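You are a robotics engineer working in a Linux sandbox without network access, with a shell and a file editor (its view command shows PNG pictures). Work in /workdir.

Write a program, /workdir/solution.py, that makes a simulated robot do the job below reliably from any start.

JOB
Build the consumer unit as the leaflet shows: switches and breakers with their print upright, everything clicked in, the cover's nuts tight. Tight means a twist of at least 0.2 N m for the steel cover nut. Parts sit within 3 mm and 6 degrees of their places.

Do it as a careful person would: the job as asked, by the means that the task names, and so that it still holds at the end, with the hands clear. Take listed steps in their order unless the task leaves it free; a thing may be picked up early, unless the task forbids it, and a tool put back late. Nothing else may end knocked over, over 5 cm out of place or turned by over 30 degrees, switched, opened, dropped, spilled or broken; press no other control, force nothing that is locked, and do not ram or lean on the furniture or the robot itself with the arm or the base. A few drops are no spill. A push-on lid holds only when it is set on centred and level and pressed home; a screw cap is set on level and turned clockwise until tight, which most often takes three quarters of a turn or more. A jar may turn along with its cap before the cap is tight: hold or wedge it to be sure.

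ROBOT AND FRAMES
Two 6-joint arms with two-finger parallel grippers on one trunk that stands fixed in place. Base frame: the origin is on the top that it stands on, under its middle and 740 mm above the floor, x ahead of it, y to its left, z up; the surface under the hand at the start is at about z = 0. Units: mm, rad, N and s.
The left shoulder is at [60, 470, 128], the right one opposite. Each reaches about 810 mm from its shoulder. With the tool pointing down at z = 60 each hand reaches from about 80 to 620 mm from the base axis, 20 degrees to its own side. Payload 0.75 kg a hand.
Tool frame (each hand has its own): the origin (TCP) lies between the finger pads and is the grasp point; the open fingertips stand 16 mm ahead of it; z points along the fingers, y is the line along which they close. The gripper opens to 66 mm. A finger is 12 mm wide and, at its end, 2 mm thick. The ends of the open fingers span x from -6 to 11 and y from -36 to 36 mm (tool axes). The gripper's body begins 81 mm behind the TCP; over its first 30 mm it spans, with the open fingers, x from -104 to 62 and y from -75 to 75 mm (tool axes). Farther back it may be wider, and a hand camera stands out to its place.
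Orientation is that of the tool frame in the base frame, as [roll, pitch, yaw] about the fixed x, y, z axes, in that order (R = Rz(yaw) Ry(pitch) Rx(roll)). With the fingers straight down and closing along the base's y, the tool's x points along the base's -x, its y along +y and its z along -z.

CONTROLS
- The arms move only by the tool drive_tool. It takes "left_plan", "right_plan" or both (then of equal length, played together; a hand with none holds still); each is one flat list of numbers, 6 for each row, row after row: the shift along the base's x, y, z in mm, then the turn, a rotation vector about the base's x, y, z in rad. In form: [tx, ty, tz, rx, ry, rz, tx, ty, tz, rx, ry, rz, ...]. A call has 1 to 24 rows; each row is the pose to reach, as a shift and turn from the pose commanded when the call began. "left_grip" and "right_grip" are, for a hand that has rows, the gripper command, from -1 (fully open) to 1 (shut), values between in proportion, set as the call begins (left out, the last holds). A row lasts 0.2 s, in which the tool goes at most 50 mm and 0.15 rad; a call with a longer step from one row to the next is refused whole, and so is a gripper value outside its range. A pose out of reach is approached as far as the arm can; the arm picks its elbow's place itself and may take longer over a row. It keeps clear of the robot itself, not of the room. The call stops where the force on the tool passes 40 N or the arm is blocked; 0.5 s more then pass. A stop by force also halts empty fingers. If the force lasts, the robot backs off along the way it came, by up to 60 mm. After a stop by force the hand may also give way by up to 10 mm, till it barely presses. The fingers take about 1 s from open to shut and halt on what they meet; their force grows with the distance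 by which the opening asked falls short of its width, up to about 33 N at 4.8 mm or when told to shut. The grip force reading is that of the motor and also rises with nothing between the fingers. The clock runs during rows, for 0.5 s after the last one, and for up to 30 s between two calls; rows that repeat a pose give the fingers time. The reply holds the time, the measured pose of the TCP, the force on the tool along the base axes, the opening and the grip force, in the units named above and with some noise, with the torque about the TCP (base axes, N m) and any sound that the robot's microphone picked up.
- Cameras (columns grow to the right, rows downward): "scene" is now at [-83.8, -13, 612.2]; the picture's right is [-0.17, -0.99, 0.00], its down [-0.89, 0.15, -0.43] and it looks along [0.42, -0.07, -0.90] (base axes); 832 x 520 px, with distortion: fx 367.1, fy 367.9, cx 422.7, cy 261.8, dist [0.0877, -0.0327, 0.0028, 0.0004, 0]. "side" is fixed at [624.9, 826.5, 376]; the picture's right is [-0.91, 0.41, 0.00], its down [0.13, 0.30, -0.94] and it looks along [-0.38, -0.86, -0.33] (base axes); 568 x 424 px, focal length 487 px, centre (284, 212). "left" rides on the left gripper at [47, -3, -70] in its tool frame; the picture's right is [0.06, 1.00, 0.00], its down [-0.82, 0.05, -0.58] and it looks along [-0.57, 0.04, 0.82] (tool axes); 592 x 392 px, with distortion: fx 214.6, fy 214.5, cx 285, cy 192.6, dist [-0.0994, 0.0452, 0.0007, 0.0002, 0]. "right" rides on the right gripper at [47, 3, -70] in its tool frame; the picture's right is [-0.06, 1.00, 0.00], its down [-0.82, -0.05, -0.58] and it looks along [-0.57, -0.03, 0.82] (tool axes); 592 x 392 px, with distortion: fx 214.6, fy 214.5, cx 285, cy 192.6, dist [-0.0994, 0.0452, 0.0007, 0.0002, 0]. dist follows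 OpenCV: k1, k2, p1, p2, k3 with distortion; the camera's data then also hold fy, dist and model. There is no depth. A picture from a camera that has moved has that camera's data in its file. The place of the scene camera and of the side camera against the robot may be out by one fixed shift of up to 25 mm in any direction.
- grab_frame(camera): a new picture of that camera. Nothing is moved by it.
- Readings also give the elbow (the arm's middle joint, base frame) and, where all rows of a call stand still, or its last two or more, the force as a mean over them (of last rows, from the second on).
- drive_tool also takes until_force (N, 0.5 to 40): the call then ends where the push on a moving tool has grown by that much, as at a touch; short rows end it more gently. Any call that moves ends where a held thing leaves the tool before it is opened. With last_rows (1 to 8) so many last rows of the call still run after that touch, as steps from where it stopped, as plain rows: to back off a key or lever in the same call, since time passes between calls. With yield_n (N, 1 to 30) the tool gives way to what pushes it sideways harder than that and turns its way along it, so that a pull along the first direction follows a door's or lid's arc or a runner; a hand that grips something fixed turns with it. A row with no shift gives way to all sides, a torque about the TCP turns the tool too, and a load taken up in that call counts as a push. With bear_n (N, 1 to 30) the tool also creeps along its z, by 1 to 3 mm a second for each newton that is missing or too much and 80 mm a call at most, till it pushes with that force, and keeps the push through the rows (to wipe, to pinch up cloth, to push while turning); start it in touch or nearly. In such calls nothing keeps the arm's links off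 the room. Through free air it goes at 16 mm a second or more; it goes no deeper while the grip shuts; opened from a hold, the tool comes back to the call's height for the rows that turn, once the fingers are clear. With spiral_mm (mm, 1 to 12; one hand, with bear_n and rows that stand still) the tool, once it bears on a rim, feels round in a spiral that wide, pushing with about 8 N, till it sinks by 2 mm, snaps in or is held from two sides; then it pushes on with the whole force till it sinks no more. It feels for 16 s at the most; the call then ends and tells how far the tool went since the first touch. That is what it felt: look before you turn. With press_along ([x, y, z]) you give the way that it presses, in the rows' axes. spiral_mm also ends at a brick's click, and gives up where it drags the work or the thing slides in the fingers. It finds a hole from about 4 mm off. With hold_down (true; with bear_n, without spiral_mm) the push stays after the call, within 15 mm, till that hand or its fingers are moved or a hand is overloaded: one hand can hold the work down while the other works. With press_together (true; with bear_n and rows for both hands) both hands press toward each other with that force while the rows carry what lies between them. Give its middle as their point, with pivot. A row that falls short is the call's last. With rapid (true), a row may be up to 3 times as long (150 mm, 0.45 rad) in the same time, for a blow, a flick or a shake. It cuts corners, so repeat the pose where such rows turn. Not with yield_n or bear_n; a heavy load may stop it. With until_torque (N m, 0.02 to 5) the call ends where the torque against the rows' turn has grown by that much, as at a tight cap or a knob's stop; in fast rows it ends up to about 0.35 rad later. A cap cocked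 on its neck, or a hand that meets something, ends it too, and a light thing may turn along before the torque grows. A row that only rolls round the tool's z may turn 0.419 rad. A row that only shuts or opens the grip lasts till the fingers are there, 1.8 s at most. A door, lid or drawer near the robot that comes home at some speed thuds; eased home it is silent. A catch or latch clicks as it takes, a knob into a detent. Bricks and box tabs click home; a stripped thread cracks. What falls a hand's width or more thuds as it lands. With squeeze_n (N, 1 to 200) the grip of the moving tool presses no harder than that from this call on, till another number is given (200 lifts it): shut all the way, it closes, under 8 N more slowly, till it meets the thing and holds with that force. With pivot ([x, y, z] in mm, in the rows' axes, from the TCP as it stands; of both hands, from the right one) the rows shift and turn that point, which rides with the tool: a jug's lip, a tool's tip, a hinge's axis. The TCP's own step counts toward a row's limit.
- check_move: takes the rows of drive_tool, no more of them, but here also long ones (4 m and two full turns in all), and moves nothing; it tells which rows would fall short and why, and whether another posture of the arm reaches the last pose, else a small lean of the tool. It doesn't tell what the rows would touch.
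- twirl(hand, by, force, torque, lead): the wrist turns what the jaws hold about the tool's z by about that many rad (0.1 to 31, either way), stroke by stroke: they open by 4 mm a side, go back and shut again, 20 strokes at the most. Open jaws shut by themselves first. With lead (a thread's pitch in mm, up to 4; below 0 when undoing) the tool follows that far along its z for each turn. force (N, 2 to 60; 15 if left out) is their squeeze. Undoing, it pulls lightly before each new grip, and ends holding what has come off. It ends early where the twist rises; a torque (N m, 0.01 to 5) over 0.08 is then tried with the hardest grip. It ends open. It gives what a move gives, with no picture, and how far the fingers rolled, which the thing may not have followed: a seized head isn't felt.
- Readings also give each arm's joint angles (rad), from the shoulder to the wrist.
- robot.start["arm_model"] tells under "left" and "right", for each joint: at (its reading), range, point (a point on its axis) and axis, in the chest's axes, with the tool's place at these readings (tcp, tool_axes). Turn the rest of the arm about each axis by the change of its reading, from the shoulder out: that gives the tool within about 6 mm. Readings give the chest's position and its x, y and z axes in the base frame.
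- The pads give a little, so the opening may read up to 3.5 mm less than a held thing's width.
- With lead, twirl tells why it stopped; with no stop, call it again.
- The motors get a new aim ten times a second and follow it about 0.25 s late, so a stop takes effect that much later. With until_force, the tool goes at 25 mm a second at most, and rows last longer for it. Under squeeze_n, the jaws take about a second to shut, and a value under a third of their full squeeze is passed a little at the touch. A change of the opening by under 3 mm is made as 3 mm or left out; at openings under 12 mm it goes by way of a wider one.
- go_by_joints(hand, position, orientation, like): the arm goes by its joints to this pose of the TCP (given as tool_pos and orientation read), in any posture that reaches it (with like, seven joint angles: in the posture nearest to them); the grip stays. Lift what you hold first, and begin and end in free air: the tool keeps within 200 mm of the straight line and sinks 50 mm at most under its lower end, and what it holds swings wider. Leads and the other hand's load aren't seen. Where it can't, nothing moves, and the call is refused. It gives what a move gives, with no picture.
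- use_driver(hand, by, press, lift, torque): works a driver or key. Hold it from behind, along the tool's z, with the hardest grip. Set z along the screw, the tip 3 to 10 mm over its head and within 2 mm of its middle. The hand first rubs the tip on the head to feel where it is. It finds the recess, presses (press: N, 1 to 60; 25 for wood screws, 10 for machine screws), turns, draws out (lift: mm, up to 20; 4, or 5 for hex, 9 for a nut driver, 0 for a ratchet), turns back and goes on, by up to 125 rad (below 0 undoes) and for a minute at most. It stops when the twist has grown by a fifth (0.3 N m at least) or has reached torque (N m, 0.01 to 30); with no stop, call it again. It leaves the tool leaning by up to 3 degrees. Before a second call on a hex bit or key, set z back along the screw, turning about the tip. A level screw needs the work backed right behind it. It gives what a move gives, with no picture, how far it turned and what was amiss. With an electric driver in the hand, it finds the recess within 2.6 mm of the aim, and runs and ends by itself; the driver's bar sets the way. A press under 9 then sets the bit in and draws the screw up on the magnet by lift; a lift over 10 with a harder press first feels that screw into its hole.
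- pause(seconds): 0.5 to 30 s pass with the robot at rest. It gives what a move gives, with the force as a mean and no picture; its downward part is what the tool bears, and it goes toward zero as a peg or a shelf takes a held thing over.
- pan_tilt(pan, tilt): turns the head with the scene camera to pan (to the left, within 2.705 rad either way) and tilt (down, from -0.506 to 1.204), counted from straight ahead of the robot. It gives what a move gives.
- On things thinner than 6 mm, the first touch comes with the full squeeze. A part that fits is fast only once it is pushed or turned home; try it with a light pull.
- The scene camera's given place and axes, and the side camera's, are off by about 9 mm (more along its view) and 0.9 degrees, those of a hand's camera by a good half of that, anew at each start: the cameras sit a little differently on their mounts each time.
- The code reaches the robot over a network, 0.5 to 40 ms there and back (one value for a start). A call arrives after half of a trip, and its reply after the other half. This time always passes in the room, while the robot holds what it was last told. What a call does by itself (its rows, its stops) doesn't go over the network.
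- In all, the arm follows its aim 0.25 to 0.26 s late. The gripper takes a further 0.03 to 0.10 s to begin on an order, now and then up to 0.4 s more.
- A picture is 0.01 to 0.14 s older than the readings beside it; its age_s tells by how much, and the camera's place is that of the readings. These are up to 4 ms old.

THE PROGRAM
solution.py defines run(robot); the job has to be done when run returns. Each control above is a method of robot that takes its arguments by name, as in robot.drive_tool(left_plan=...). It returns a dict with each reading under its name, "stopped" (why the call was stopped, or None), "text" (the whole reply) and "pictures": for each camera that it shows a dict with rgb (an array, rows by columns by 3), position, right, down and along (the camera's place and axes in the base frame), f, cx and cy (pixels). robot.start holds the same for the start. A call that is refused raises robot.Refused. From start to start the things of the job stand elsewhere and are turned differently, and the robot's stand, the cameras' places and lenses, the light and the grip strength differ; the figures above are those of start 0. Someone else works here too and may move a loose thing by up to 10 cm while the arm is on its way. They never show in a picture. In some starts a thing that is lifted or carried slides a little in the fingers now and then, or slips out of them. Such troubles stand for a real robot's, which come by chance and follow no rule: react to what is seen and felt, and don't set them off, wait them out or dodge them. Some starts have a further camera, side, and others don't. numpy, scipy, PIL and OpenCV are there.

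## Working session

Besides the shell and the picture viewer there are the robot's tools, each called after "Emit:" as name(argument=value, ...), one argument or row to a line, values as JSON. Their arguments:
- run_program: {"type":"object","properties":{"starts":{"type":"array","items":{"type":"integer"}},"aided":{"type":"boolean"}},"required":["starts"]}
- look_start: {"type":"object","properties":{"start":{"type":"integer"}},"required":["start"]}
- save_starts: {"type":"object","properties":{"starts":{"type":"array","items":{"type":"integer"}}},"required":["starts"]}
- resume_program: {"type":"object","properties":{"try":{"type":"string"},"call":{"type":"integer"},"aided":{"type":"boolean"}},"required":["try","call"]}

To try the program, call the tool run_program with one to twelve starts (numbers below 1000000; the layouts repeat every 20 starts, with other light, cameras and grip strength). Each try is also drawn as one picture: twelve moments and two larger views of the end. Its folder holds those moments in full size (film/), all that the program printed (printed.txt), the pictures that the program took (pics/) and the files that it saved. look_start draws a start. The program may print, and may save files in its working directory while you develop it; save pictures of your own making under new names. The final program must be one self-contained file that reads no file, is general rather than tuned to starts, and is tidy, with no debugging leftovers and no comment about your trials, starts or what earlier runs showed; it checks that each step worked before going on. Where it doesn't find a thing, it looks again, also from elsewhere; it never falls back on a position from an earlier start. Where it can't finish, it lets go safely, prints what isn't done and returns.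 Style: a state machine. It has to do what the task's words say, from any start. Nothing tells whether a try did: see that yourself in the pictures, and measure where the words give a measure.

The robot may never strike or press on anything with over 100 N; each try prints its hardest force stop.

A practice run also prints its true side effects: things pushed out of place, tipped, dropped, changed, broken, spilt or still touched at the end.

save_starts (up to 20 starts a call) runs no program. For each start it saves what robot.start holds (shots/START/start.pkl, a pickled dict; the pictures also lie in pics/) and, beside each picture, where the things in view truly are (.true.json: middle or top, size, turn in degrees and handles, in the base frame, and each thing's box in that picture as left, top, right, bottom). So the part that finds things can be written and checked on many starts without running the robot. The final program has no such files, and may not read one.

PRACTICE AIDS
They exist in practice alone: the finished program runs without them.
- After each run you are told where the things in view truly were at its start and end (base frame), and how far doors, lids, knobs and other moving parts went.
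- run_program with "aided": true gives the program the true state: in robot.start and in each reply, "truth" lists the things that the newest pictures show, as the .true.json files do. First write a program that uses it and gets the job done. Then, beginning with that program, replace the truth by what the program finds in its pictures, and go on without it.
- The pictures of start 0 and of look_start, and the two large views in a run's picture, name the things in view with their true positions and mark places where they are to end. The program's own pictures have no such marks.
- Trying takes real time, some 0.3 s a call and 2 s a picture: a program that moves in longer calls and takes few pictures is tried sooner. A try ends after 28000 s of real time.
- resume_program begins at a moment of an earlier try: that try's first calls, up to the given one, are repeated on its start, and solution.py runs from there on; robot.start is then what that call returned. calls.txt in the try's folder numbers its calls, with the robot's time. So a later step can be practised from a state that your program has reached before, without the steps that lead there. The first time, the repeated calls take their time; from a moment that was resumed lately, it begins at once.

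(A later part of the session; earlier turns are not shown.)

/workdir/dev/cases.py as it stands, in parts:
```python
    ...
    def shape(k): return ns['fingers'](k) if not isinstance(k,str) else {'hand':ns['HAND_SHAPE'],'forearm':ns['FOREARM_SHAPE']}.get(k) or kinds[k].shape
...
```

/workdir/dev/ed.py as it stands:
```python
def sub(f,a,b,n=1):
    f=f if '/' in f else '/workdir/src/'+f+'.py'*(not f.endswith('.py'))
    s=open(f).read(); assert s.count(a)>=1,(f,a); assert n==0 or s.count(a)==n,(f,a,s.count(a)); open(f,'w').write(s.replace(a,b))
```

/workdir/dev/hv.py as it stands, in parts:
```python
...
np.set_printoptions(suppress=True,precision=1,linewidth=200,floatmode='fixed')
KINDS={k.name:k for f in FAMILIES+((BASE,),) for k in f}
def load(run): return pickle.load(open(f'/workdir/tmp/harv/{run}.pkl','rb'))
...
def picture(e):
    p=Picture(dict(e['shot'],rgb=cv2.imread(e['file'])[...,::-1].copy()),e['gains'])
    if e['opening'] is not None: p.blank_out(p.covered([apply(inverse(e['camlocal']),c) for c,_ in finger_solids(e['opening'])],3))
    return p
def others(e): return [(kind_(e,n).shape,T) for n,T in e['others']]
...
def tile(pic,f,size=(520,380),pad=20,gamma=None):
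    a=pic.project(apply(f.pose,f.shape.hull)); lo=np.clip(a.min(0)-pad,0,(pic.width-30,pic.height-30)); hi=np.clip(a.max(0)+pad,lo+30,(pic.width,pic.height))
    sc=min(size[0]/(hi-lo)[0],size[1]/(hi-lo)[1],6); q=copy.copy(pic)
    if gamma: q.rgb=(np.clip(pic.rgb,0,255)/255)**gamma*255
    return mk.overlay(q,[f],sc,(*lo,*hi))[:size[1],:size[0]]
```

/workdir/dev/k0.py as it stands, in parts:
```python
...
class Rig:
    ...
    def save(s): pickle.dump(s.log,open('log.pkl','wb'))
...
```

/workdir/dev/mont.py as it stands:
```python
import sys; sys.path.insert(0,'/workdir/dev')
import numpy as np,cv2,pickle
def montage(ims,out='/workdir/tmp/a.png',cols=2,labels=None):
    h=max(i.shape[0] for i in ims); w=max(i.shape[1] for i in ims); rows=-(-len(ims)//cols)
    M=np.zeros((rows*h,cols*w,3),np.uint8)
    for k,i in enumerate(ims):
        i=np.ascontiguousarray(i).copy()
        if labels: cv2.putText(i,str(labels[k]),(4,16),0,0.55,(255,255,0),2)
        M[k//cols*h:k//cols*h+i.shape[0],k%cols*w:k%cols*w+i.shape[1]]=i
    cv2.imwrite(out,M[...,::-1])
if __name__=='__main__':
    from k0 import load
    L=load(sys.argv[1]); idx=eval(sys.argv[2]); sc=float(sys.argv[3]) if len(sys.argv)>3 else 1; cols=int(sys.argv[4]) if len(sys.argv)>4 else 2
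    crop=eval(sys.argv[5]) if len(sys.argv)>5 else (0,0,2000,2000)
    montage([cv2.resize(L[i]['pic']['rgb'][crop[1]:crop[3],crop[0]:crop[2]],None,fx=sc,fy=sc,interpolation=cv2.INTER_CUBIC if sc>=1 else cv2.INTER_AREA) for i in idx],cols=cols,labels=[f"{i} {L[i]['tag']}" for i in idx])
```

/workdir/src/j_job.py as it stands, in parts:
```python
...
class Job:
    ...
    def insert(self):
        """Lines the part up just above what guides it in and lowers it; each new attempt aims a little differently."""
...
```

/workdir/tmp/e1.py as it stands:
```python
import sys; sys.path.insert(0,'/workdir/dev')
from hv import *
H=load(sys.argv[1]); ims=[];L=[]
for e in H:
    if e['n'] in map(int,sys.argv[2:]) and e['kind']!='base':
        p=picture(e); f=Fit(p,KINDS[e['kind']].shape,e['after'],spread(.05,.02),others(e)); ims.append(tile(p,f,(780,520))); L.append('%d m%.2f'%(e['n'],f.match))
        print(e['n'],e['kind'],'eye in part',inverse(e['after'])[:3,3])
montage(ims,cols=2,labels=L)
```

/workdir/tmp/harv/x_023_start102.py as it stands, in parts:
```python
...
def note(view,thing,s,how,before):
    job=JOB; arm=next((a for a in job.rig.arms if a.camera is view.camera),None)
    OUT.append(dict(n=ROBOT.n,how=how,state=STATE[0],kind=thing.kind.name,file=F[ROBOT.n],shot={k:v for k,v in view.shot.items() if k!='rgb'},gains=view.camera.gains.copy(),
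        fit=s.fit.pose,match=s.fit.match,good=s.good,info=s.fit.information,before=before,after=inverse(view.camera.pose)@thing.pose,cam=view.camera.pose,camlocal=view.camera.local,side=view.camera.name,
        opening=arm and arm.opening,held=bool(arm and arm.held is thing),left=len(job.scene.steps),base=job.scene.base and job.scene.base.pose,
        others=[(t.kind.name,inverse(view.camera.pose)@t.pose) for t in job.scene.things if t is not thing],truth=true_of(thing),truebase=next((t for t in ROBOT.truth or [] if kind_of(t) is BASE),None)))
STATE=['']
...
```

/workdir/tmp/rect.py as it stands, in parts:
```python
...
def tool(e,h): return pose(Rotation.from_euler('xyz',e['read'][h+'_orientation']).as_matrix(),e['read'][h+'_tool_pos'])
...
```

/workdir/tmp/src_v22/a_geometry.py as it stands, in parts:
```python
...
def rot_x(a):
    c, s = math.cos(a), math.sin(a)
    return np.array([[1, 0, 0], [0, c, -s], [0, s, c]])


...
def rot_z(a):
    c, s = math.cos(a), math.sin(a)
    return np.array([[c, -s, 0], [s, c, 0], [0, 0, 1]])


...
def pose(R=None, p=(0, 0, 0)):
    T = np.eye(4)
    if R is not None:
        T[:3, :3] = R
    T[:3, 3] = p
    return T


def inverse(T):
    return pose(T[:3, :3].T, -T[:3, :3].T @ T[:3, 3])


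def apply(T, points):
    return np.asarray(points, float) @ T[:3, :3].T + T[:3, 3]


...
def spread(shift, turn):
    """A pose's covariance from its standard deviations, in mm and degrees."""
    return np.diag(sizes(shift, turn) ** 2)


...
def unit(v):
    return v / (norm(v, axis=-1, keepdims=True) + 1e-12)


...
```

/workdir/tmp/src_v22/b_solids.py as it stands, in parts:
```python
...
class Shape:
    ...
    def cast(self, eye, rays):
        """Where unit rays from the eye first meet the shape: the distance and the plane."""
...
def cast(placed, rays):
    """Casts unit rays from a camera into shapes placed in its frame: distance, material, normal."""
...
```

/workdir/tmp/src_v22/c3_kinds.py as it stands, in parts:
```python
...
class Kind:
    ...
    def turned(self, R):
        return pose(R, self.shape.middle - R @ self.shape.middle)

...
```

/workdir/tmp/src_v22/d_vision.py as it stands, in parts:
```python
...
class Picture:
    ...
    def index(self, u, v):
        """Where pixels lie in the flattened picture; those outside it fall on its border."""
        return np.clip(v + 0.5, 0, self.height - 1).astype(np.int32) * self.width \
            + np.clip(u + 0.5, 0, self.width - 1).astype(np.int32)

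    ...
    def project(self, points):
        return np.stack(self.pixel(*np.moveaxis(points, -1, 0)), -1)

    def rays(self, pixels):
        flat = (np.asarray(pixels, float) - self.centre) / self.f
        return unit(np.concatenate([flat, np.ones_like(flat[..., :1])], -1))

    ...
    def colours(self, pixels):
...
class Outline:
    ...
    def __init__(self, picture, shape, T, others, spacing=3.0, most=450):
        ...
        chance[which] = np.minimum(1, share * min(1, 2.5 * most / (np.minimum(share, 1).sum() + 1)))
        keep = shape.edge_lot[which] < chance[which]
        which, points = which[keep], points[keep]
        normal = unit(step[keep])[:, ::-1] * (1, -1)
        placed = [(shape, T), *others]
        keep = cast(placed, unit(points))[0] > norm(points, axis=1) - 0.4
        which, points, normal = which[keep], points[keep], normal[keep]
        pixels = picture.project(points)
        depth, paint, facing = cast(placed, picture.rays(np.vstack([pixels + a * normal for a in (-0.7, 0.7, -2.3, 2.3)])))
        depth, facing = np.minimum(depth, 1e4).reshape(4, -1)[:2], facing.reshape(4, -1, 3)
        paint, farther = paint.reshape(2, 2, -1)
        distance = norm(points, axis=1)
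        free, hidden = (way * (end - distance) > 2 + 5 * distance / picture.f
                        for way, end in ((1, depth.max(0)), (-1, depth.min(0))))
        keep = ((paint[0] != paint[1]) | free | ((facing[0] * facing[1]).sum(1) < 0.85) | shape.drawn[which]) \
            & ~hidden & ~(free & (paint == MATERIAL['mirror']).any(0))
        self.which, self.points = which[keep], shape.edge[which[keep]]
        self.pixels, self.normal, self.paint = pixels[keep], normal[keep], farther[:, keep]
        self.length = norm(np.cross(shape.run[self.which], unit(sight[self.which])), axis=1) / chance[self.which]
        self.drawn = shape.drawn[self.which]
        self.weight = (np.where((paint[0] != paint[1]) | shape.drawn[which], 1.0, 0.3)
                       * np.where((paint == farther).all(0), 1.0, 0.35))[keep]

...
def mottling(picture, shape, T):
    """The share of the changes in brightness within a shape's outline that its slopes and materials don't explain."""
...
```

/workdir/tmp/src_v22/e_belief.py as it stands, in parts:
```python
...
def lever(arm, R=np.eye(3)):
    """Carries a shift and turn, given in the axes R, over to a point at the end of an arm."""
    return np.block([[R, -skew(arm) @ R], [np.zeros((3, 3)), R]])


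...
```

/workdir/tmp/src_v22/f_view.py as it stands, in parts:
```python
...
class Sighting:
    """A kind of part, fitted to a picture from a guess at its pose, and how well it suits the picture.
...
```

```bash
cd /workdir; cp -r src tmp/src_v23; cat dev/ed.py; python3 - <<'E'
import sys; sys.path.insert(0,'/workdir/dev')
from ed import sub
sub('d_vision.py','''        depth, paint, facing = cast(placed, picture.rays(np.vstack([pixels + a * normal for a in (-0.7, 0.7, -2.3, 2.3)])))
        depth, facing = np.minimum(depth, 1e4).reshape(4, -1)[:2], facing.reshape(4, -1, 3)
        paint, farther = paint.reshape(2, 2, -1)
        distance = norm(points, axis=1)
        free, hidden = (way * (end - distance) > 2 + 5 * distance / picture.f
                        for way, end in ((1, depth.max(0)), (-1, depth.min(0))))
''','''        rays = picture.rays([pixels + a * normal for a in (-0.7, 0.7, -2.3, 2.3)])
        depth, paint, facing = cast(placed, rays.reshape(-1, 3))
        depth, facing = np.minimum(depth, 1e4).reshape(4, -1)[:2], facing.reshape(4, -1, 3)[:2]
        paint, farther = paint.reshape(2, 2, -1)
        distance = norm(points, axis=1)
        beyond = (depth - distance) / (2 + 5 * distance / picture.f)
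        adjoining = np.abs(((rays[:2] * depth[..., None] - points) * facing).sum(2)) < 0.1
        free, hidden = (beyond > 1).any(0), ((beyond < -1) & ~adjoining).any(0)
''')
E
python3 tmp/e1.py 023_start107 594 598 600 609; cat tmp/harv/log.txt
```

```text
def sub(f,a,b,n=1):
    f=f if '/' in f else '/workdir/src/'+f+'.py'*(not f.endswith('.py'))
    s=open(f).read(); assert s.count(a)>=1,(f,a); assert n==0 or s.count(a)==n,(f,a,s.count(a)); open(f,'w').write(s.replace(a,b))
594 green breaker eye in part [-16.9   6.8 146.3]
598 green breaker eye in part [-15.8   8.1 144.8]
600 green breaker eye in part [-15.6   8.9 146.1]
609 green breaker eye in part [-14.4   9.1 145.9]
023_start107 404 1048
023_start110 468 1271
```

View /workdir/tmp/a.png

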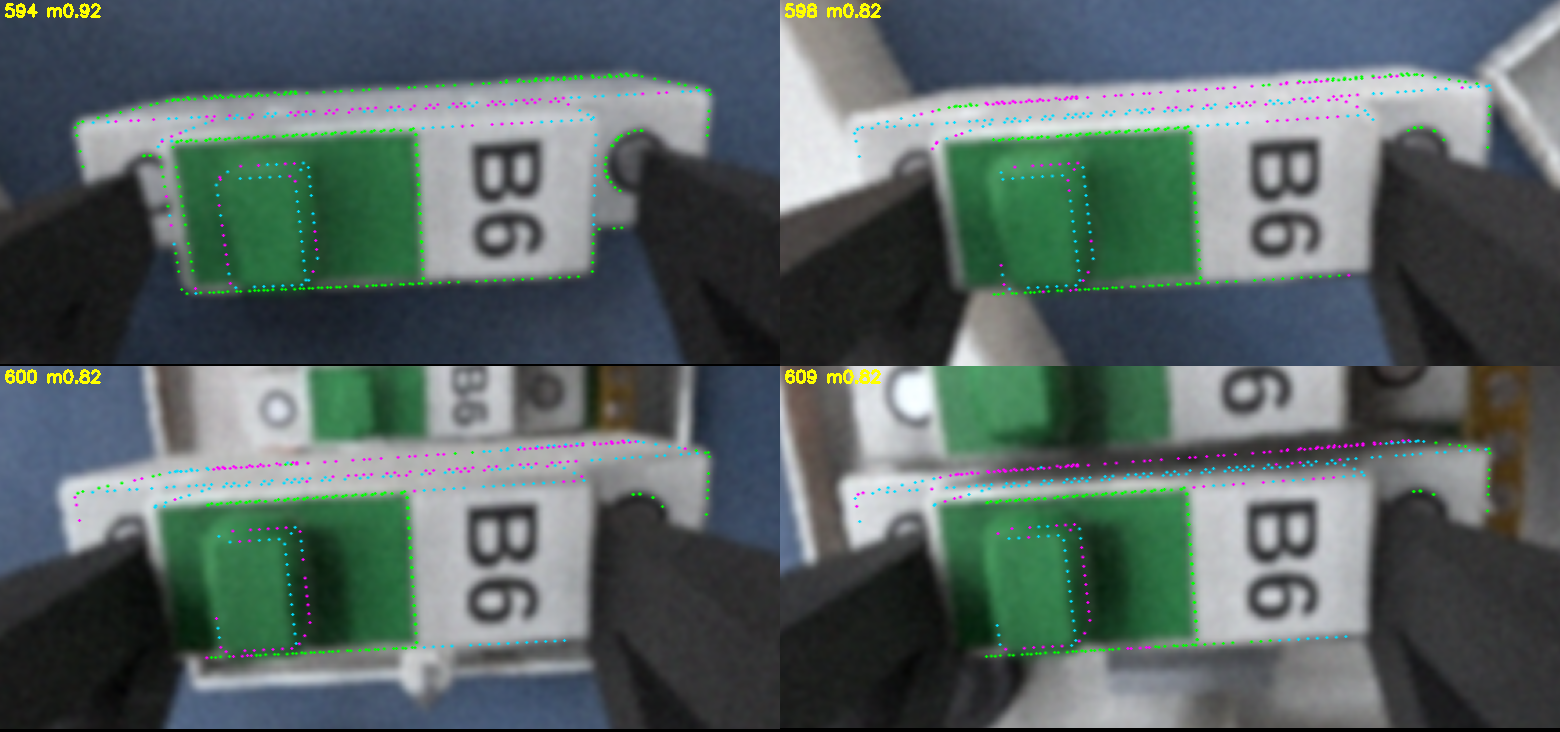

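```bash
cd /workdir; ps aux | grep harvest | grep -v grep | cut -c1-150; cat tmp/harv/log.txt; cat > tmp/e2.py <<'E'
"""refit held modules near the seat from the believed pose, compare with the truth relative to the base"""
import sys; sys.path.insert(0,'/workdir/dev')
from hv import *
rows=[]
for f in sorted(glob.glob('/workdir/tmp/harv/023*.pkl')):
    H=pickle.load(open(f,'rb'))
    for i,e in enumerate(H):
        k=KINDS[e['kind']]
        if k in MODULES and e['held'] and e['state'] in('seat','insert') and e['truth'] and i+1<len(H) and H[i+1]['kind']=='base' and H[i+1]['n']==e['n']:
            b=H[i+1]; p=picture(e); tool=inverse(e['camlocal']); part=e['before']
            about=lever(part[:3,3]-apply(tool,TIP),tool[:3,:3]); D=about@spread((1.5,.5,1.5),(1,2.5,1))@about.T+spread(.2,.1)
            fit=max((Fit(p,k.shape,part,D,others(e),s) for s in range(2)),key=lambda f:f.match)
            W=pose(rot_z(radians(e['truebase']['yaw'])),(*e['truebase']['centre'][:2],9)); true=apply(inverse(W),e['truth']['centre'])
            out=[]
            for T in (e['after'],fit.pose):
                rel=inverse(b['after'])@T; out+=[*(apply(rel,k.shape.middle)-true),np.degrees(np.arccos(rel[2,2]))-e['truth']['tilt']]
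            rows.append((int(f[-7:-4]),e['n'],MODULES.index(k),*out,e['match'],fit.match,e['truth']['tilt']))
R=np.array(rows); np.save('/workdir/tmp/e2.npy',R); np.set_printoptions(precision=2)
print(len(R),'old mean',R[:,3:7].mean(0),'sd',R[:,3:7].std(0),'m',R[:,11].mean()); print('    new mean',R[:,7:11].mean(0),'sd',R[:,7:11].std(0),'m',R[:,12].mean(),'min',R[:,12].min())
bad=np.abs(R[:,7:11]-R[:,7:11].mean(0)).max(1)>1.6; np.set_printoptions(precision=1); print(R[bad][:int(sys.argv[1]) if sys.argv[1:] else 0])
E
timeout 500 python3 tmp/e2.py 15
```

```text
agent    13336  0.0  0.0   3528  2332 ?        S    03:29   0:00 xargs -P2 -n1 timeout 1500 python3 dev/harvest.py
agent    13510  0.0  0.0   7696  3180 ?        S    03:32   0:00 timeout 1500 python3 dev/harvest.py 023_start102
agent    13512  0.0  0.0   7696  3216 ?        S    03:33   0:00 timeout 1500 python3 dev/harvest.py 023_start111
023_start107 404 1048
023_start110 468 1271Traceback (most recent call last):
  File "/workdir/tmp/e2.py", line 8, in <module>
    k=KINDS[e['kind']]
      ~~~~~^^^^^^^^^^^
KeyError: 'bench'
```

```bash
cd /workdir; sed -i "s/for f in FAMILIES+((BASE,),)/for f in FAMILIES+((BASE,BENCH),)/" dev/hv.py; cat > tmp/d1.py <<'E'
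"""nut: upright against flipped"""
import sys; sys.path.insert(0,'/workdir/dev')
from hv import *
class V: pass
rows=[]
for f in sorted(glob.glob('/workdir/tmp/harv/023*.pkl')):
    H=pickle.load(open(f,'rb')); run=int(f[-7:-4])
    for e in H:
        if e['kind']=='nut' and e['side']!='scene' and e['state'] in('inspect','seat','pick') and (e['state']!='seat' or e['how']=='track') and (e['state']!='pick' or run==110):
            v=V(); v.camera=V(); v.camera.pose=e['cam']; v.picture=picture(e); T=e['cam']@e['after']
            if T[2,3]>60 and not e['held']: continue
            a=Sighting(v,NUT,T,spread(1,1),others(e),True,2); b=Sighting(v,NUT,a.pose@NUT.turned(rot_x(pi)),spread(2.5,3),others(e),True,2)
            print(run,e['n'],e['state'][:4],'HELD' if e['held'] else '    ','up%.1f'%T[2,2],'view%.2f'%(unit(e['cam'][:3,3]-T[:3,3])@T[:3,2]),*['| m%.2f mot%.2f merit%4.0f'%(s.fit.match,mottling(v.picture,NUT.shape,s.fit.pose),s.merit) for s in(a,b)],'ratio %.2f'%(b.merit/a.merit))
E
timeout 500 python3 tmp/d1.py
```

```text
102 165 insp      up1.0 view0.74 | m1.00 mot0.37 merit2753 | m0.42 mot0.71 merit   8 ratio 0.00
102 963 insp      up1.0 view0.94 | m1.00 mot0.49 merit1861 | m0.80 mot0.70 merit 255 ratio 0.14
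102 978 seat HELD up1.0 view0.89 | m0.94 mot0.32 merit2150 | m0.19 mot0.63 merit   0 ratio 0.00
102 1069 insp      up1.0 view0.94 | m0.99 mot0.50 merit2389 | m0.83 mot0.66 merit 436 ratio 0.18
102 1082 seat HELD up1.0 view0.90 | m0.97 mot0.25 merit3193 | m0.17 mot0.64 merit   0 ratio 0.00
107 71 insp      up1.0 view1.00 | m1.00 mot0.36 merit3532 | m0.79 mot0.40 merit 598 ratio 0.17
107 102 insp      up1.0 view0.98 | m1.00 mot0.25 merit2773 | m0.82 mot0.26 merit 610 ratio 0.22
107 568 insp      up1.0 view0.95 | m1.00 mot0.40 merit2939 | m0.78 mot0.49 merit 395 ratio 0.13
107 774 insp      up1.0 view0.93 | m1.00 mot0.39 merit3293 | m0.84 mot0.61 merit 534 ratio 0.16
107 814 seat HELD up1.0 view0.88 | m0.96 mot0.26 merit2888 | m0.09 mot0.61 merit   0 ratio 0.00
107 944 insp      up1.0 view0.94 | m1.00 mot0.42 merit3062 | m0.82 mot0.48 merit 603 ratio 0.20
107 958 seat HELD up1.0 view0.88 | m0.98 mot0.38 merit2248 | m0.26 mot0.65 merit   1 ratio 0.00
110 80 insp      up1.0 view0.70 | m1.00 mot0.44 merit1622 | m0.65 mot0.78 merit  43 ratio 0.03
110 669 insp      up1.0 view0.91 | m1.00 mot0.18 merit3925 | m0.68 mot0.57 merit  84 ratio 0.02
110 743 insp      up1.0 view0.93 | m0.98 mot0.52 merit1986 | m0.81 mot0.62 merit 347 ratio 0.17
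110 745 pick      up1.0 view0.96 | m0.99 mot0.44 merit2427 | m0.75 mot0.57 merit 263 ratio 0.11
110 748 pick      up1.0 view0.92 | m0.99 mot0.55 merit1804 | m0.45 mot0.73 merit  13 ratio 0.01
110 750 pick      up1.0 view0.91 | m0.99 mot0.60 merit1523 | m0.63 mot0.75 merit  76 ratio 0.05
110 754 pick HELD up1.0 view0.89 | m0.98 mot0.59 merit1238 | m0.27 mot0.68 merit   1 ratio 0.00
110 765 pick      up1.0 view0.96 | m0.98 mot0.35 merit3307 | m0.77 mot0.36 merit 513 ratio 0.16
110 768 pick      up1.0 view0.90 | m0.99 mot0.49 merit2275 | m0.36 mot0.58 merit   6 ratio 0.00
110 770 pick      up1.0 view0.89 | m0.99 mot0.44 merit2513 | m0.24 mot0.64 merit   1 ratio 0.00
110 779 insp      up1.0 view0.92 | m1.00 mot0.73 merit1698 | m0.96 mot0.72 merit1109 ratio 0.65
110 781 pick      up1.0 view0.96 | m1.00 mot0.54 merit2243 | m0.95 mot0.51 merit1471 ratio 0.66
110 784 pick      up1.0 view0.91 | m0.84 mot0.76 merit 556 | m0.93 mot0.64 merit 890 ratio 1.60
110 786 pick      up1.0 view0.89 | m0.61 mot0.79 merit 102 | m0.98 mot0.68 merit1093 ratio 10.72
110 796 insp      up1.0 view0.93 | m1.00 mot0.60 merit1763 | m0.93 mot0.51 merit1130 ratio 0.64
110 799 pick      up1.0 view0.96 | m1.00 mot0.58 merit2159 | m0.97 mot0.59 merit1471 ratio 0.68
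110 802 pick      up1.0 view0.91 | m0.97 mot0.79 merit1252 | m0.93 mot0.85 merit 746 ratio 0.60
110 804 pick      up1.0 view0.89 | m0.92 mot0.83 merit 872 | m0.94 mot0.86 merit 708 ratio 0.81
110 809 pick HELD up1.0 view0.95 | m0.79 mot0.93 merit 233 | m0.60 mot0.94 merit  35 ratio 0.15
110 811 seat HELD up1.0 view0.96 | m0.60 mot0.86 merit  64 | m0.93 mot0.90 merit 533 ratio 8.30
110 1259 insp      up1.0 view0.93 | m1.00 mot0.54 merit2213 | m0.78 mot0.56 merit 321 ratio 0.15
110 1261 pick      up1.0 view0.97 | m0.99 mot0.43 merit2584 | m0.76 mot0.52 merit 313 ratio 0.12
110 1264 pick      up1.0 view0.92 | m0.99 mot0.29 merit3748 | m0.21 mot0.59 merit   0 ratio 0.00
110 1267 pick      up1.0 view0.90 | m0.90 mot0.38 merit1630 | m0.15 mot0.64 merit   0 ratio 0.00
110 1271 pick HELD up1.0 view0.89 | m0.42 mot0.39 merit  26 | m0.14 mot0.65 merit   0 ratio 0.00
```

```bash
cd /workdir; cat > tmp/d1.py <<'E'
"""nut: upright against flipped"""
import sys; sys.path.insert(0,'/workdir/dev')
from hv import *
class V: pass
rows=[]
def rough(pic,T):
    ang=np.arange(24)*pi/12; r=np.arange(4.5,11.1,.5); z=15 if inverse(T)[2,3]>7 else 2
    P=np.stack([r[None]*np.cos(ang)[:,None],r[None]*np.sin(ang)[:,None],np.full((24,len(r)),z)],-1)
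    c=pic.colours(pic.project(apply(T,P))).mean(2); d=np.abs(np.diff(c,2,axis=1)).max(1)
    return np.median(d)/(c.mean()+20)*100, np.percentile(d,75)/(c.mean()+20)*100
for f in sorted(glob.glob('/workdir/tmp/harv/023*.pkl')):
    H=pickle.load(open(f,'rb')); run=int(f[-7:-4])
    for e in H:
        if e['kind']=='nut' and e['side']!='scene' and e['state'] in('inspect','seat','pick') and (e['state']!='seat' or e['how']=='track') and (e['state']!='pick' or run==110 and 778<e['n']<900):
            v=V(); v.camera=V(); v.camera.pose=e['cam']; v.picture=picture(e); T=e['cam']@e['after']
            if T[2,3]>60 and not e['held']: continue
            a=Sighting(v,NUT,T,spread(1,1),others(e),True,2); b=Sighting(v,NUT,a.pose@NUT.turned(rot_x(pi)),spread(2.5,3),others(e),True,2)
            r=norm(b.fit.outline.points[:,:2],axis=1); hub=b.fit.hits[(r>6)&(r<8)]
            rows.append((run==110 and 778<e['n']<900,e['held'],b.fit.match,hub.mean() if len(hub) else 0,len(hub),*rough(v.picture,a.fit.pose)))
R=np.array(rows,float); np.set_printoptions(precision=2)
print(R[R[:,0]>0]); U=R[R[:,0]==0]; print(len(U)); print(np.percentile(U,[0,50,90,100],axis=0))
E
sleep 420; timeout 150 python3 tmp/d1.py; cat tmp/harv/log.txt
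```

```text
[[ 1.00  0.00  0.96  0.85 30.00  5.07  8.48]
 [ 1.00  0.00  0.95  0.86 32.00  3.42  4.57]
 [ 1.00  0.00  0.93  0.74 37.00  7.20 11.01]
 [ 1.00  0.00  0.98  0.94 28.00  8.58 10.47]
 [ 1.00  0.00  0.93  0.75 34.00  4.03  5.90]
 [ 1.00  0.00  0.97  0.90 28.00  3.96  5.69]
 [ 1.00  0.00  0.93  0.85 41.00  6.85 20.65]
 [ 1.00  0.00  0.94  0.92 29.00 10.61 16.50]
 [ 1.00  1.00  0.60  0.64 40.00 10.27 15.76]
 [ 1.00  1.00  0.93  0.94 29.00 15.64 19.94]]
50
[[ 0.00  0.00  0.00  0.07 13.00  0.80  0.91]
 [ 0.00  0.00  0.38  0.20 32.00  1.86  2.60]
 [ 0.00  1.00  0.82  0.37 37.10  3.15  4.53]
 [ 0.00  1.00  0.92  0.64 50.00  3.92  8.23]]
023_start107 404 1048
023_start110 468 1271
023_start102 429 1167
023_start111 518 1286
023_start109 561 1387
023_start104 453 1087
023_start100 384 929
023_start101 394 997
```

```bash
cd /workdir; sleep 240; cat tmp/harv/log.txt | wc -l; timeout 330 python3 tmp/e2.py 25
```

```text
11
448 old mean [ 0.10 -0.08 -1.36 -0.26] sd [0.69 0.62 0.80 0.96] m 0.9279189782723452
    new mean [ 0.15 -0.07 -1.39 -0.12] sd [0.76 0.63 0.81 0.96] m 0.929647058404061 min 0.811912674830099
[[100.0 350.0   2.0  -0.6   0.3   0.2   1.3  -0.6   0.4   0.3   1.3   0.9   0.9   2.0]
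 [100.0 381.0   2.0   0.2  -0.3  -0.6   1.6   0.2  -0.2  -0.6   1.5   0.9   0.9   0.0]
 [100.0 388.0   2.0  -0.4  -0.3  -0.4   1.5  -0.5  -0.3  -0.3   1.5   0.9   0.9   0.0]
 [101.0 262.0   0.0  -0.7   0.8  -1.6  -2.2  -0.6   0.7  -1.5  -2.0   0.9   1.0   3.0]
 [101.0 340.0   1.0  -0.6  -0.0  -0.8   1.7  -0.5  -0.0  -0.7   1.5   0.9   0.9   0.0]
 [101.0 608.0   4.0   0.1   0.9  -2.1   2.2   0.0   0.9  -2.1   2.3   0.9   0.9   0.0]
 [101.0 664.0   4.0  -0.1  -0.1  -1.8   2.5  -0.2  -0.0  -1.7   2.5   0.9   0.9   0.0]
 [101.0 694.0   5.0  -0.9   0.5  -1.6   3.1  -0.6   0.6  -1.6   2.5   0.9   1.0   0.0]
 [101.0 696.0   5.0   0.1  -0.0  -2.0  -1.5  -0.0   0.4   0.0   1.6   1.0   1.0   2.0]
 [101.0 703.0   5.0   1.3   0.5  -1.1   1.9   0.8   0.6  -0.4   1.6   1.0   1.0   1.0]
 [102.0 314.0   0.0   0.5  -3.9  -1.7   0.8   0.3  -4.0  -1.7   0.3   1.0   0.9   1.0]
 [102.0 316.0   0.0   0.5  -2.3  -1.6  -2.3   0.3  -2.3  -1.7  -2.0   0.9   0.9   3.0]
 [102.0 323.0   0.0   0.4  -2.1  -1.0  -1.9   0.2  -2.1  -0.9  -1.4   0.9   1.0   3.0]
 [102.0 454.0   1.0   0.6  -0.4  -1.4   2.1   0.8  -0.5  -1.7   1.7   1.0   0.9   1.0]
 [102.0 462.0   1.0   0.4   0.0  -1.1   1.5   0.4  -0.0  -1.1   1.5   0.9   0.9   0.0]
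 [102.0 517.0   2.0   1.8  -0.0  -3.0  -1.6   3.0   0.1  -3.3   0.3   0.9   0.9   2.0]
 [102.0 526.0   2.0   1.2   0.9  -2.2  -1.4   2.4   0.9  -2.5   0.7   0.9   0.9   2.0]
 [102.0 577.0   2.0  -0.2  -0.2  -2.2   1.9   1.2   0.3  -2.8   1.6   0.9   1.0   0.0]
 [102.0 583.0   2.0  -0.1   0.0  -2.2  -2.7  -0.1  -0.0  -1.8  -2.4   0.9   0.9   3.0]
 [102.0 629.0   3.0   0.6   0.1  -2.8   0.7   2.3   0.4  -3.8   3.7   0.9   0.9   1.0]
 [102.0 636.0   3.0   1.9   0.1  -2.7  -1.0   3.0   0.4  -3.6   0.7   0.9   0.9   2.0]
 [102.0 643.0   3.0   2.1   1.0  -2.6  -2.6   2.9   1.2  -3.2  -1.0   0.9   0.9   3.0]
 [102.0 652.0   3.0   1.3   0.4  -2.7  -1.7   1.9   0.4  -2.8  -0.4   0.9   0.9   2.0]
 [102.0 711.0   3.0  -0.1   0.4  -1.6   2.0  -0.1   0.5  -1.8   2.1   0.9   0.9   0.0]
 [103.0 368.0   1.0   0.6   0.1  -1.2   1.9   0.5   0.2  -1.1   1.9   0.9   0.9   0.0]]
```

```bash
cd /workdir; cat > tmp/e1.py <<'E'
import sys; sys.path.insert(0,'/workdir/dev')
from hv import *
ims=[];L=[]
for a in sys.argv[1:]:
  run,n=a.split(':'); H=load('023_start'+run)
  for e in H:
    if e['n']==int(n) and e['kind']!='base':
        p=picture(e); tool=inverse(e['camlocal']); part=e['before']
        about=lever(part[:3,3]-apply(tool,TIP),tool[:3,:3]); D=about@spread((1.5,.5,1.5),(1,2.5,1))@about.T+spread(.2,.1)
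        f=max((Fit(p,KINDS[e['kind']].shape,part,D,others(e),s) for s in range(2)),key=lambda f:f.match)
        ims.append(tile(p,f,(780,400),12)); L.append('%s m%.2f'%(a,f.match))
        print(a,e['kind'],'eye in part',inverse(f.pose)[:3,3],'up in part',(e['cam']@f.pose)[2,:3]*57.3,e['truth']['tilt'])
montage(ims,cols=2,labels=L)
E
python3 tmp/e1.py 102:517 102:629 102:583 101:664 101:694 101:608
```

```text
102:517 yellow breaker eye in part [-10.6   5.1 154.0] up in part [ 2.4 -0.4 57.3] 2
102:629 blue breaker eye in part [-10.5   5.4 152.7] up in part [ 4.9  0.5 57.1] 1
102:583 yellow breaker eye in part [-19.4   4.1 149.7] up in part [ 0.7 -0.5 57.3] 3
101:664 green breaker eye in part [-48.5   2.3 140.0] up in part [-2.4  0.3 57.2] 0
101:694 blanking module eye in part [-45.1  -0.1 141.4] up in part [-2.2 -0.3 57.3] 0
101:608 green breaker eye in part [-48.7   2.0 141.5] up in part [-2.3  0.3 57.3] 0
```

View /workdir/tmp/a.png

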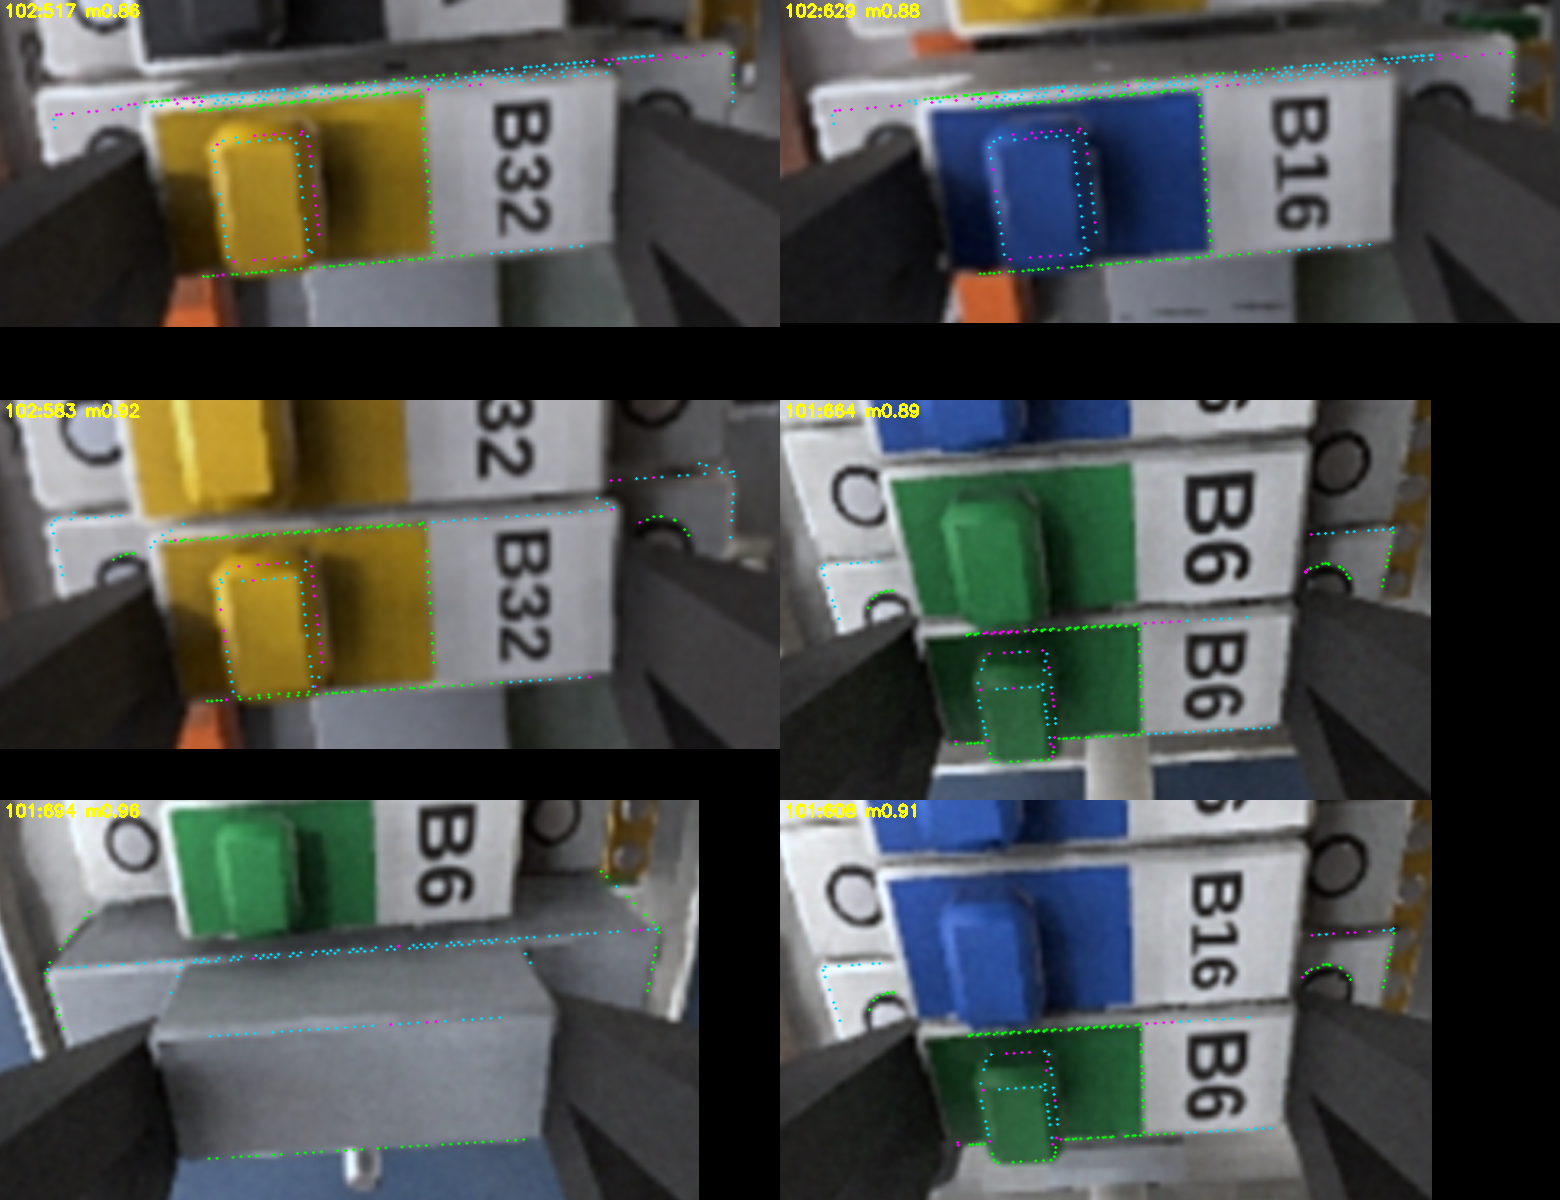

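```bash
cd /workdir; cat > tmp/e3.py <<'E'
import sys; sys.path.insert(0,'/workdir/dev')
from hv import *
rows=[]
for f in sorted(glob.glob('/workdir/tmp/harv/023*.pkl')):
    H=pickle.load(open(f,'rb'))
    for i,e in enumerate(H):
        k=KINDS[e['kind']]
        if k in MODULES and e['held'] and e['state'] in('seat','insert') and e['truth'] and i+1<len(H) and H[i+1]['kind']=='base' and H[i+1]['n']==e['n']:
            b=H[i+1]; W=pose(rot_z(radians(e['truebase']['yaw'])),(*e['truebase']['centre'][:2],9)); true=apply(inverse(W),e['truth']['centre'])
            rel=inverse(b['after'])@e['after']; eye=inverse(b['after'])[:3,3]-rel[:3,3]
            rows.append((int(f[-7:-4]),e['n'],MODULES.index(k),eye[0],rel[2,3]-19,*(apply(rel,k.shape.middle)-true),np.degrees(np.arccos(rel[2,2])),e['truth']['tilt']))
R=np.array(rows); np.set_printoptions(precision=2)
for name,sel in (('wide',R[:,2]<2),('narrow',R[:,2]>=2)):
  for lo,hi in ((-99,-30),(-30,0),(0,30),(30,99)):
    for air in (1,0):
        S=R[sel&(R[:,3]>lo)&(R[:,3]<hi)&((R[:,4]>4.5)==air)]
        if len(S): print(name,lo,hi,'air' if air else 'down',len(S),'mean',S[:,5:8].mean(0),'sd',S[:,5:8].std(0),'tilt diff rms %.2f'%np.sqrt(((S[:,8]-S[:,9])**2).mean()),'true tilt mean %.1f'%S[:,9].mean())
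E
python3 tmp/e3.py; cat dev/seats.py | head -30
```

```text
wide -99 -30 air 34 mean [ 0.19  0.08 -0.95] sd [0.41 0.64 0.45] tilt diff rms 0.69 true tilt mean 0.8
wide -99 -30 down 12 mean [-0.07 -0.00 -0.82] sd [0.28 0.66 0.30] tilt diff rms 0.59 true tilt mean 1.0
wide -30 0 air 26 mean [ 0.09  0.04 -1.28] sd [0.43 0.59 0.37] tilt diff rms 1.47 true tilt mean 1.8
wide -30 0 down 13 mean [ 0.01  0.16 -1.23] sd [0.49 0.41 0.27] tilt diff rms 1.50 true tilt mean 0.9
wide 0 30 air 8 mean [ 0.13 -1.09 -1.37] sd [0.45 1.44 0.50] tilt diff rms 1.37 true tilt mean 2.0
wide 0 30 down 4 mean [ 0.63 -0.13 -1.15] sd [0.56 0.68 0.36] tilt diff rms 1.00 true tilt mean 1.5
wide 30 99 air 2 mean [-0.64 -0.52 -1.91] sd [0.21 0.02 0.71] tilt diff rms 0.72 true tilt mean 0.5
wide 30 99 down 2 mean [-0.61 -0.40 -1.56] sd [0.15 0.01 0.41] tilt diff rms 0.52 true tilt mean 0.0
narrow -99 -30 air 172 mean [ 0.35 -0.02 -1.40] sd [0.56 0.37 0.72] tilt diff rms 0.82 true tilt mean 1.0
narrow -99 -30 down 52 mean [ 0.04  0.03 -1.06] sd [0.50 0.40 0.60] tilt diff rms 1.42 true tilt mean 1.2
narrow -30 0 air 27 mean [ 0.80  0.27 -2.35] sd [0.81 0.43 0.79] tilt diff rms 1.16 true tilt mean 1.5
narrow -30 0 down 8 mean [ 0.76  0.35 -2.20] sd [0.76 0.36 0.72] tilt diff rms 1.63 true tilt mean 1.9
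narrow 0 30 air 11 mean [-0.13  0.17 -2.62] sd [0.46 0.58 1.53] tilt diff rms 0.86 true tilt mean 1.6
narrow 0 30 down 3 mean [-0.37  0.61 -2.69] sd [0.79 0.25 2.28] tilt diff rms 0.61 true tilt mean 1.0
narrow 30 99 air 82 mean [-0.57 -0.46 -1.17] sd [0.61 0.79 0.55] tilt diff rms 0.63 true tilt mean 0.9
narrow 30 99 down 27 mean [-0.76 -0.12 -1.01] sd [0.38 0.52 0.41] tilt diff rms 0.73 true tilt mean 1.0
"""for each press: believed offset, true place, whether it snapped"""
import sys,glob,re
for d in sorted(glob.glob('/workdir/runs/%s*'%sys.argv[1])):
    L=open(d+'/out.txt').read().splitlines(); 
    for i,l in enumerate(L):
        if l.startswith('== press') and not re.search('busbar|cover',l):
            j=next(k for k in range(i+1,len(L)) if L[k].startswith('== ')); seg=' '.join(L[i:j])
            isin=next((L[k] for k in range(i-1,i-4,-1) if 'is_in' in L[k]),'')
            al=next((L[k] for k in range(i-1,i-12,-1) if 'align' in L[k]),'')
            mv=next((L[k] for k in range(i-1,0,-1) if '-> ' in L[k][:7]),'')
            f=[float(re.findall(r'-?\d+\.?\d*',x)[3]) for x in L[i:j] if x.startswith('   bear')]
            ok='snap' in seg
            if len(sys.argv)>2 or not ok or max(f)>30.5:
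                print(d[-3:],l.split()[2],l.split()[4][:4],'OK ' if ok else 'NO ','%.0f'%max(f),re.sub(r' +',' ',re.sub(r' base \[[^]]*\] \S+$','',isin[14:].replace('TRUE in base','T'))),'|',al[al.find('->')+3:].strip()[:50],'|',' '.join(mv.split()[2:3]+mv.split()[5:8]))
```

```bash
cd /workdir; python3 dev/seats.py 023 all | grep -E "main|trip|yell|blue|gree|blan" | awk '{split($0,a,"[[|]"); n=split(a[2],b," "); if (b[3]>0.9 || $4=="NO") print}' | cut -c1-175
```

```text
103 #273 main NO  18 [1.8 0.2 -0.2|-0.2 -0.3 -0.1] T [-80.0 -0.4 20.0] tilt 2 yaw -91.0 | [0.7 -0.4 -1.4|-0.2 -0.0 0.1] 0 nudges | right [-0.2 0.0 -1.0]
104 #553 blue NO  31 [1.5 1.4 3.7|0.2 -0.8 0.3] T [37.0 1.6 23.0] tilt 2 yaw -91.0 | [-0.3 0.8 -0.3|-0.2 0.4 0.1] 0 nudges | left [ 0.3 -0.0
104 #576 blue NO  27 [3.3 0.5 -1.9|0.9 -0.9 -2.0] T [39.0 -0.3 19.0] tilt 0 yaw -92.0 | [0.3 0.1 1.1|0.2 -0.1 0.0] 1 nudges | right [-0.3 0.0 -1.0]
104 #589 blue NO  34 [-1.0 -2.5 3.8|0.0 -0.4 -0.3] T [35.0 -1.4 24.0] tilt 1 yaw -91.0 | [0.6 -1.1 -0.3|0.3 -0.0 -0.1] 0 nudges | right [-0.3 0.0 -1.0]
104 #611 blue NO  30 [-0.8 -3.3 1.9|5.5 1.7 1.3] T [36.1 -7.4 22.0] tilt 5 yaw -90.0 | [-0.6 0.1 -0.5|0.1 0.3 0.1] 1 nudges | right [-0.3 0.0 -1.0]
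110 #573 gree NO  18 [0.1 1.7 2.8|0.2 0.2 -0.1] T [54.0 1.0 23.0] tilt 2 yaw -91.0 | [0.5 0.9 0.6|0.5 0.2 -0.3] 0 nudges | right [-0.3 0.0 -1.0]
110 #593 gree NO  30 [3.3 -0.2 -1.6|0.4 -0.6 -0.4] T [58.0 -1.0 19.0] tilt 0 yaw -90.0 | [-0.8 -0.0 -0.8|0.1 -0.6 -0.0] 2 nudges | right [-0.3 0.0 -1.0]
111 #480 yell NO  34 [1.4 1.1 -0.6|-0.0 -0.3 0.1] T [-16.7 1.6 20.0] tilt 3 yaw 78.0 | [0.3 -0.2 -0.2|-0.3 0.8 0.2] 0 nudges | right [ 0.0 -0.0
111 #572 yell NO  34 [1.0 4.0 2.9|0.2 0.2 0.3] T [ 1.1 4.3 24.0] tilt 3 yaw 78.0 | [1.4 0.9 -1.0|-0.9 0.1 -0.1] 6 nudges | right [ 0.0 0.0
111 #607 yell NO  34 [1.3 1.1 -1.4|0.0 -0.6 0.1] T [ 0.8 1.2 20.0] tilt 3 yaw 78.0 | [0.5 0.3 -0.1|-0.2 1.5 -0.0] 0 nudges | right [ 0.0 -0.0
111 #654 blue NO  28 [-1.3 -1.8 0.1|0.5 1.4 0.1] T [19.1 -3.1 25.0] tilt 2 yaw 78.0 | [-0.6 0.8 -0.7|0.9 0.5 -0.1] 2 nudges | left [-0.5 -0.0 -0.9]
111 #675 blue NO  32 [4.0 -2.5 2.3|5.5 -0.3 3.0] T [21.6 -5.6 22.0] tilt 6 yaw 80.0 | [0.5 -0.4 -1.1|0.7 0.9 0.1] 1 nudges | left [-0.7 0.0 -0.7]
```

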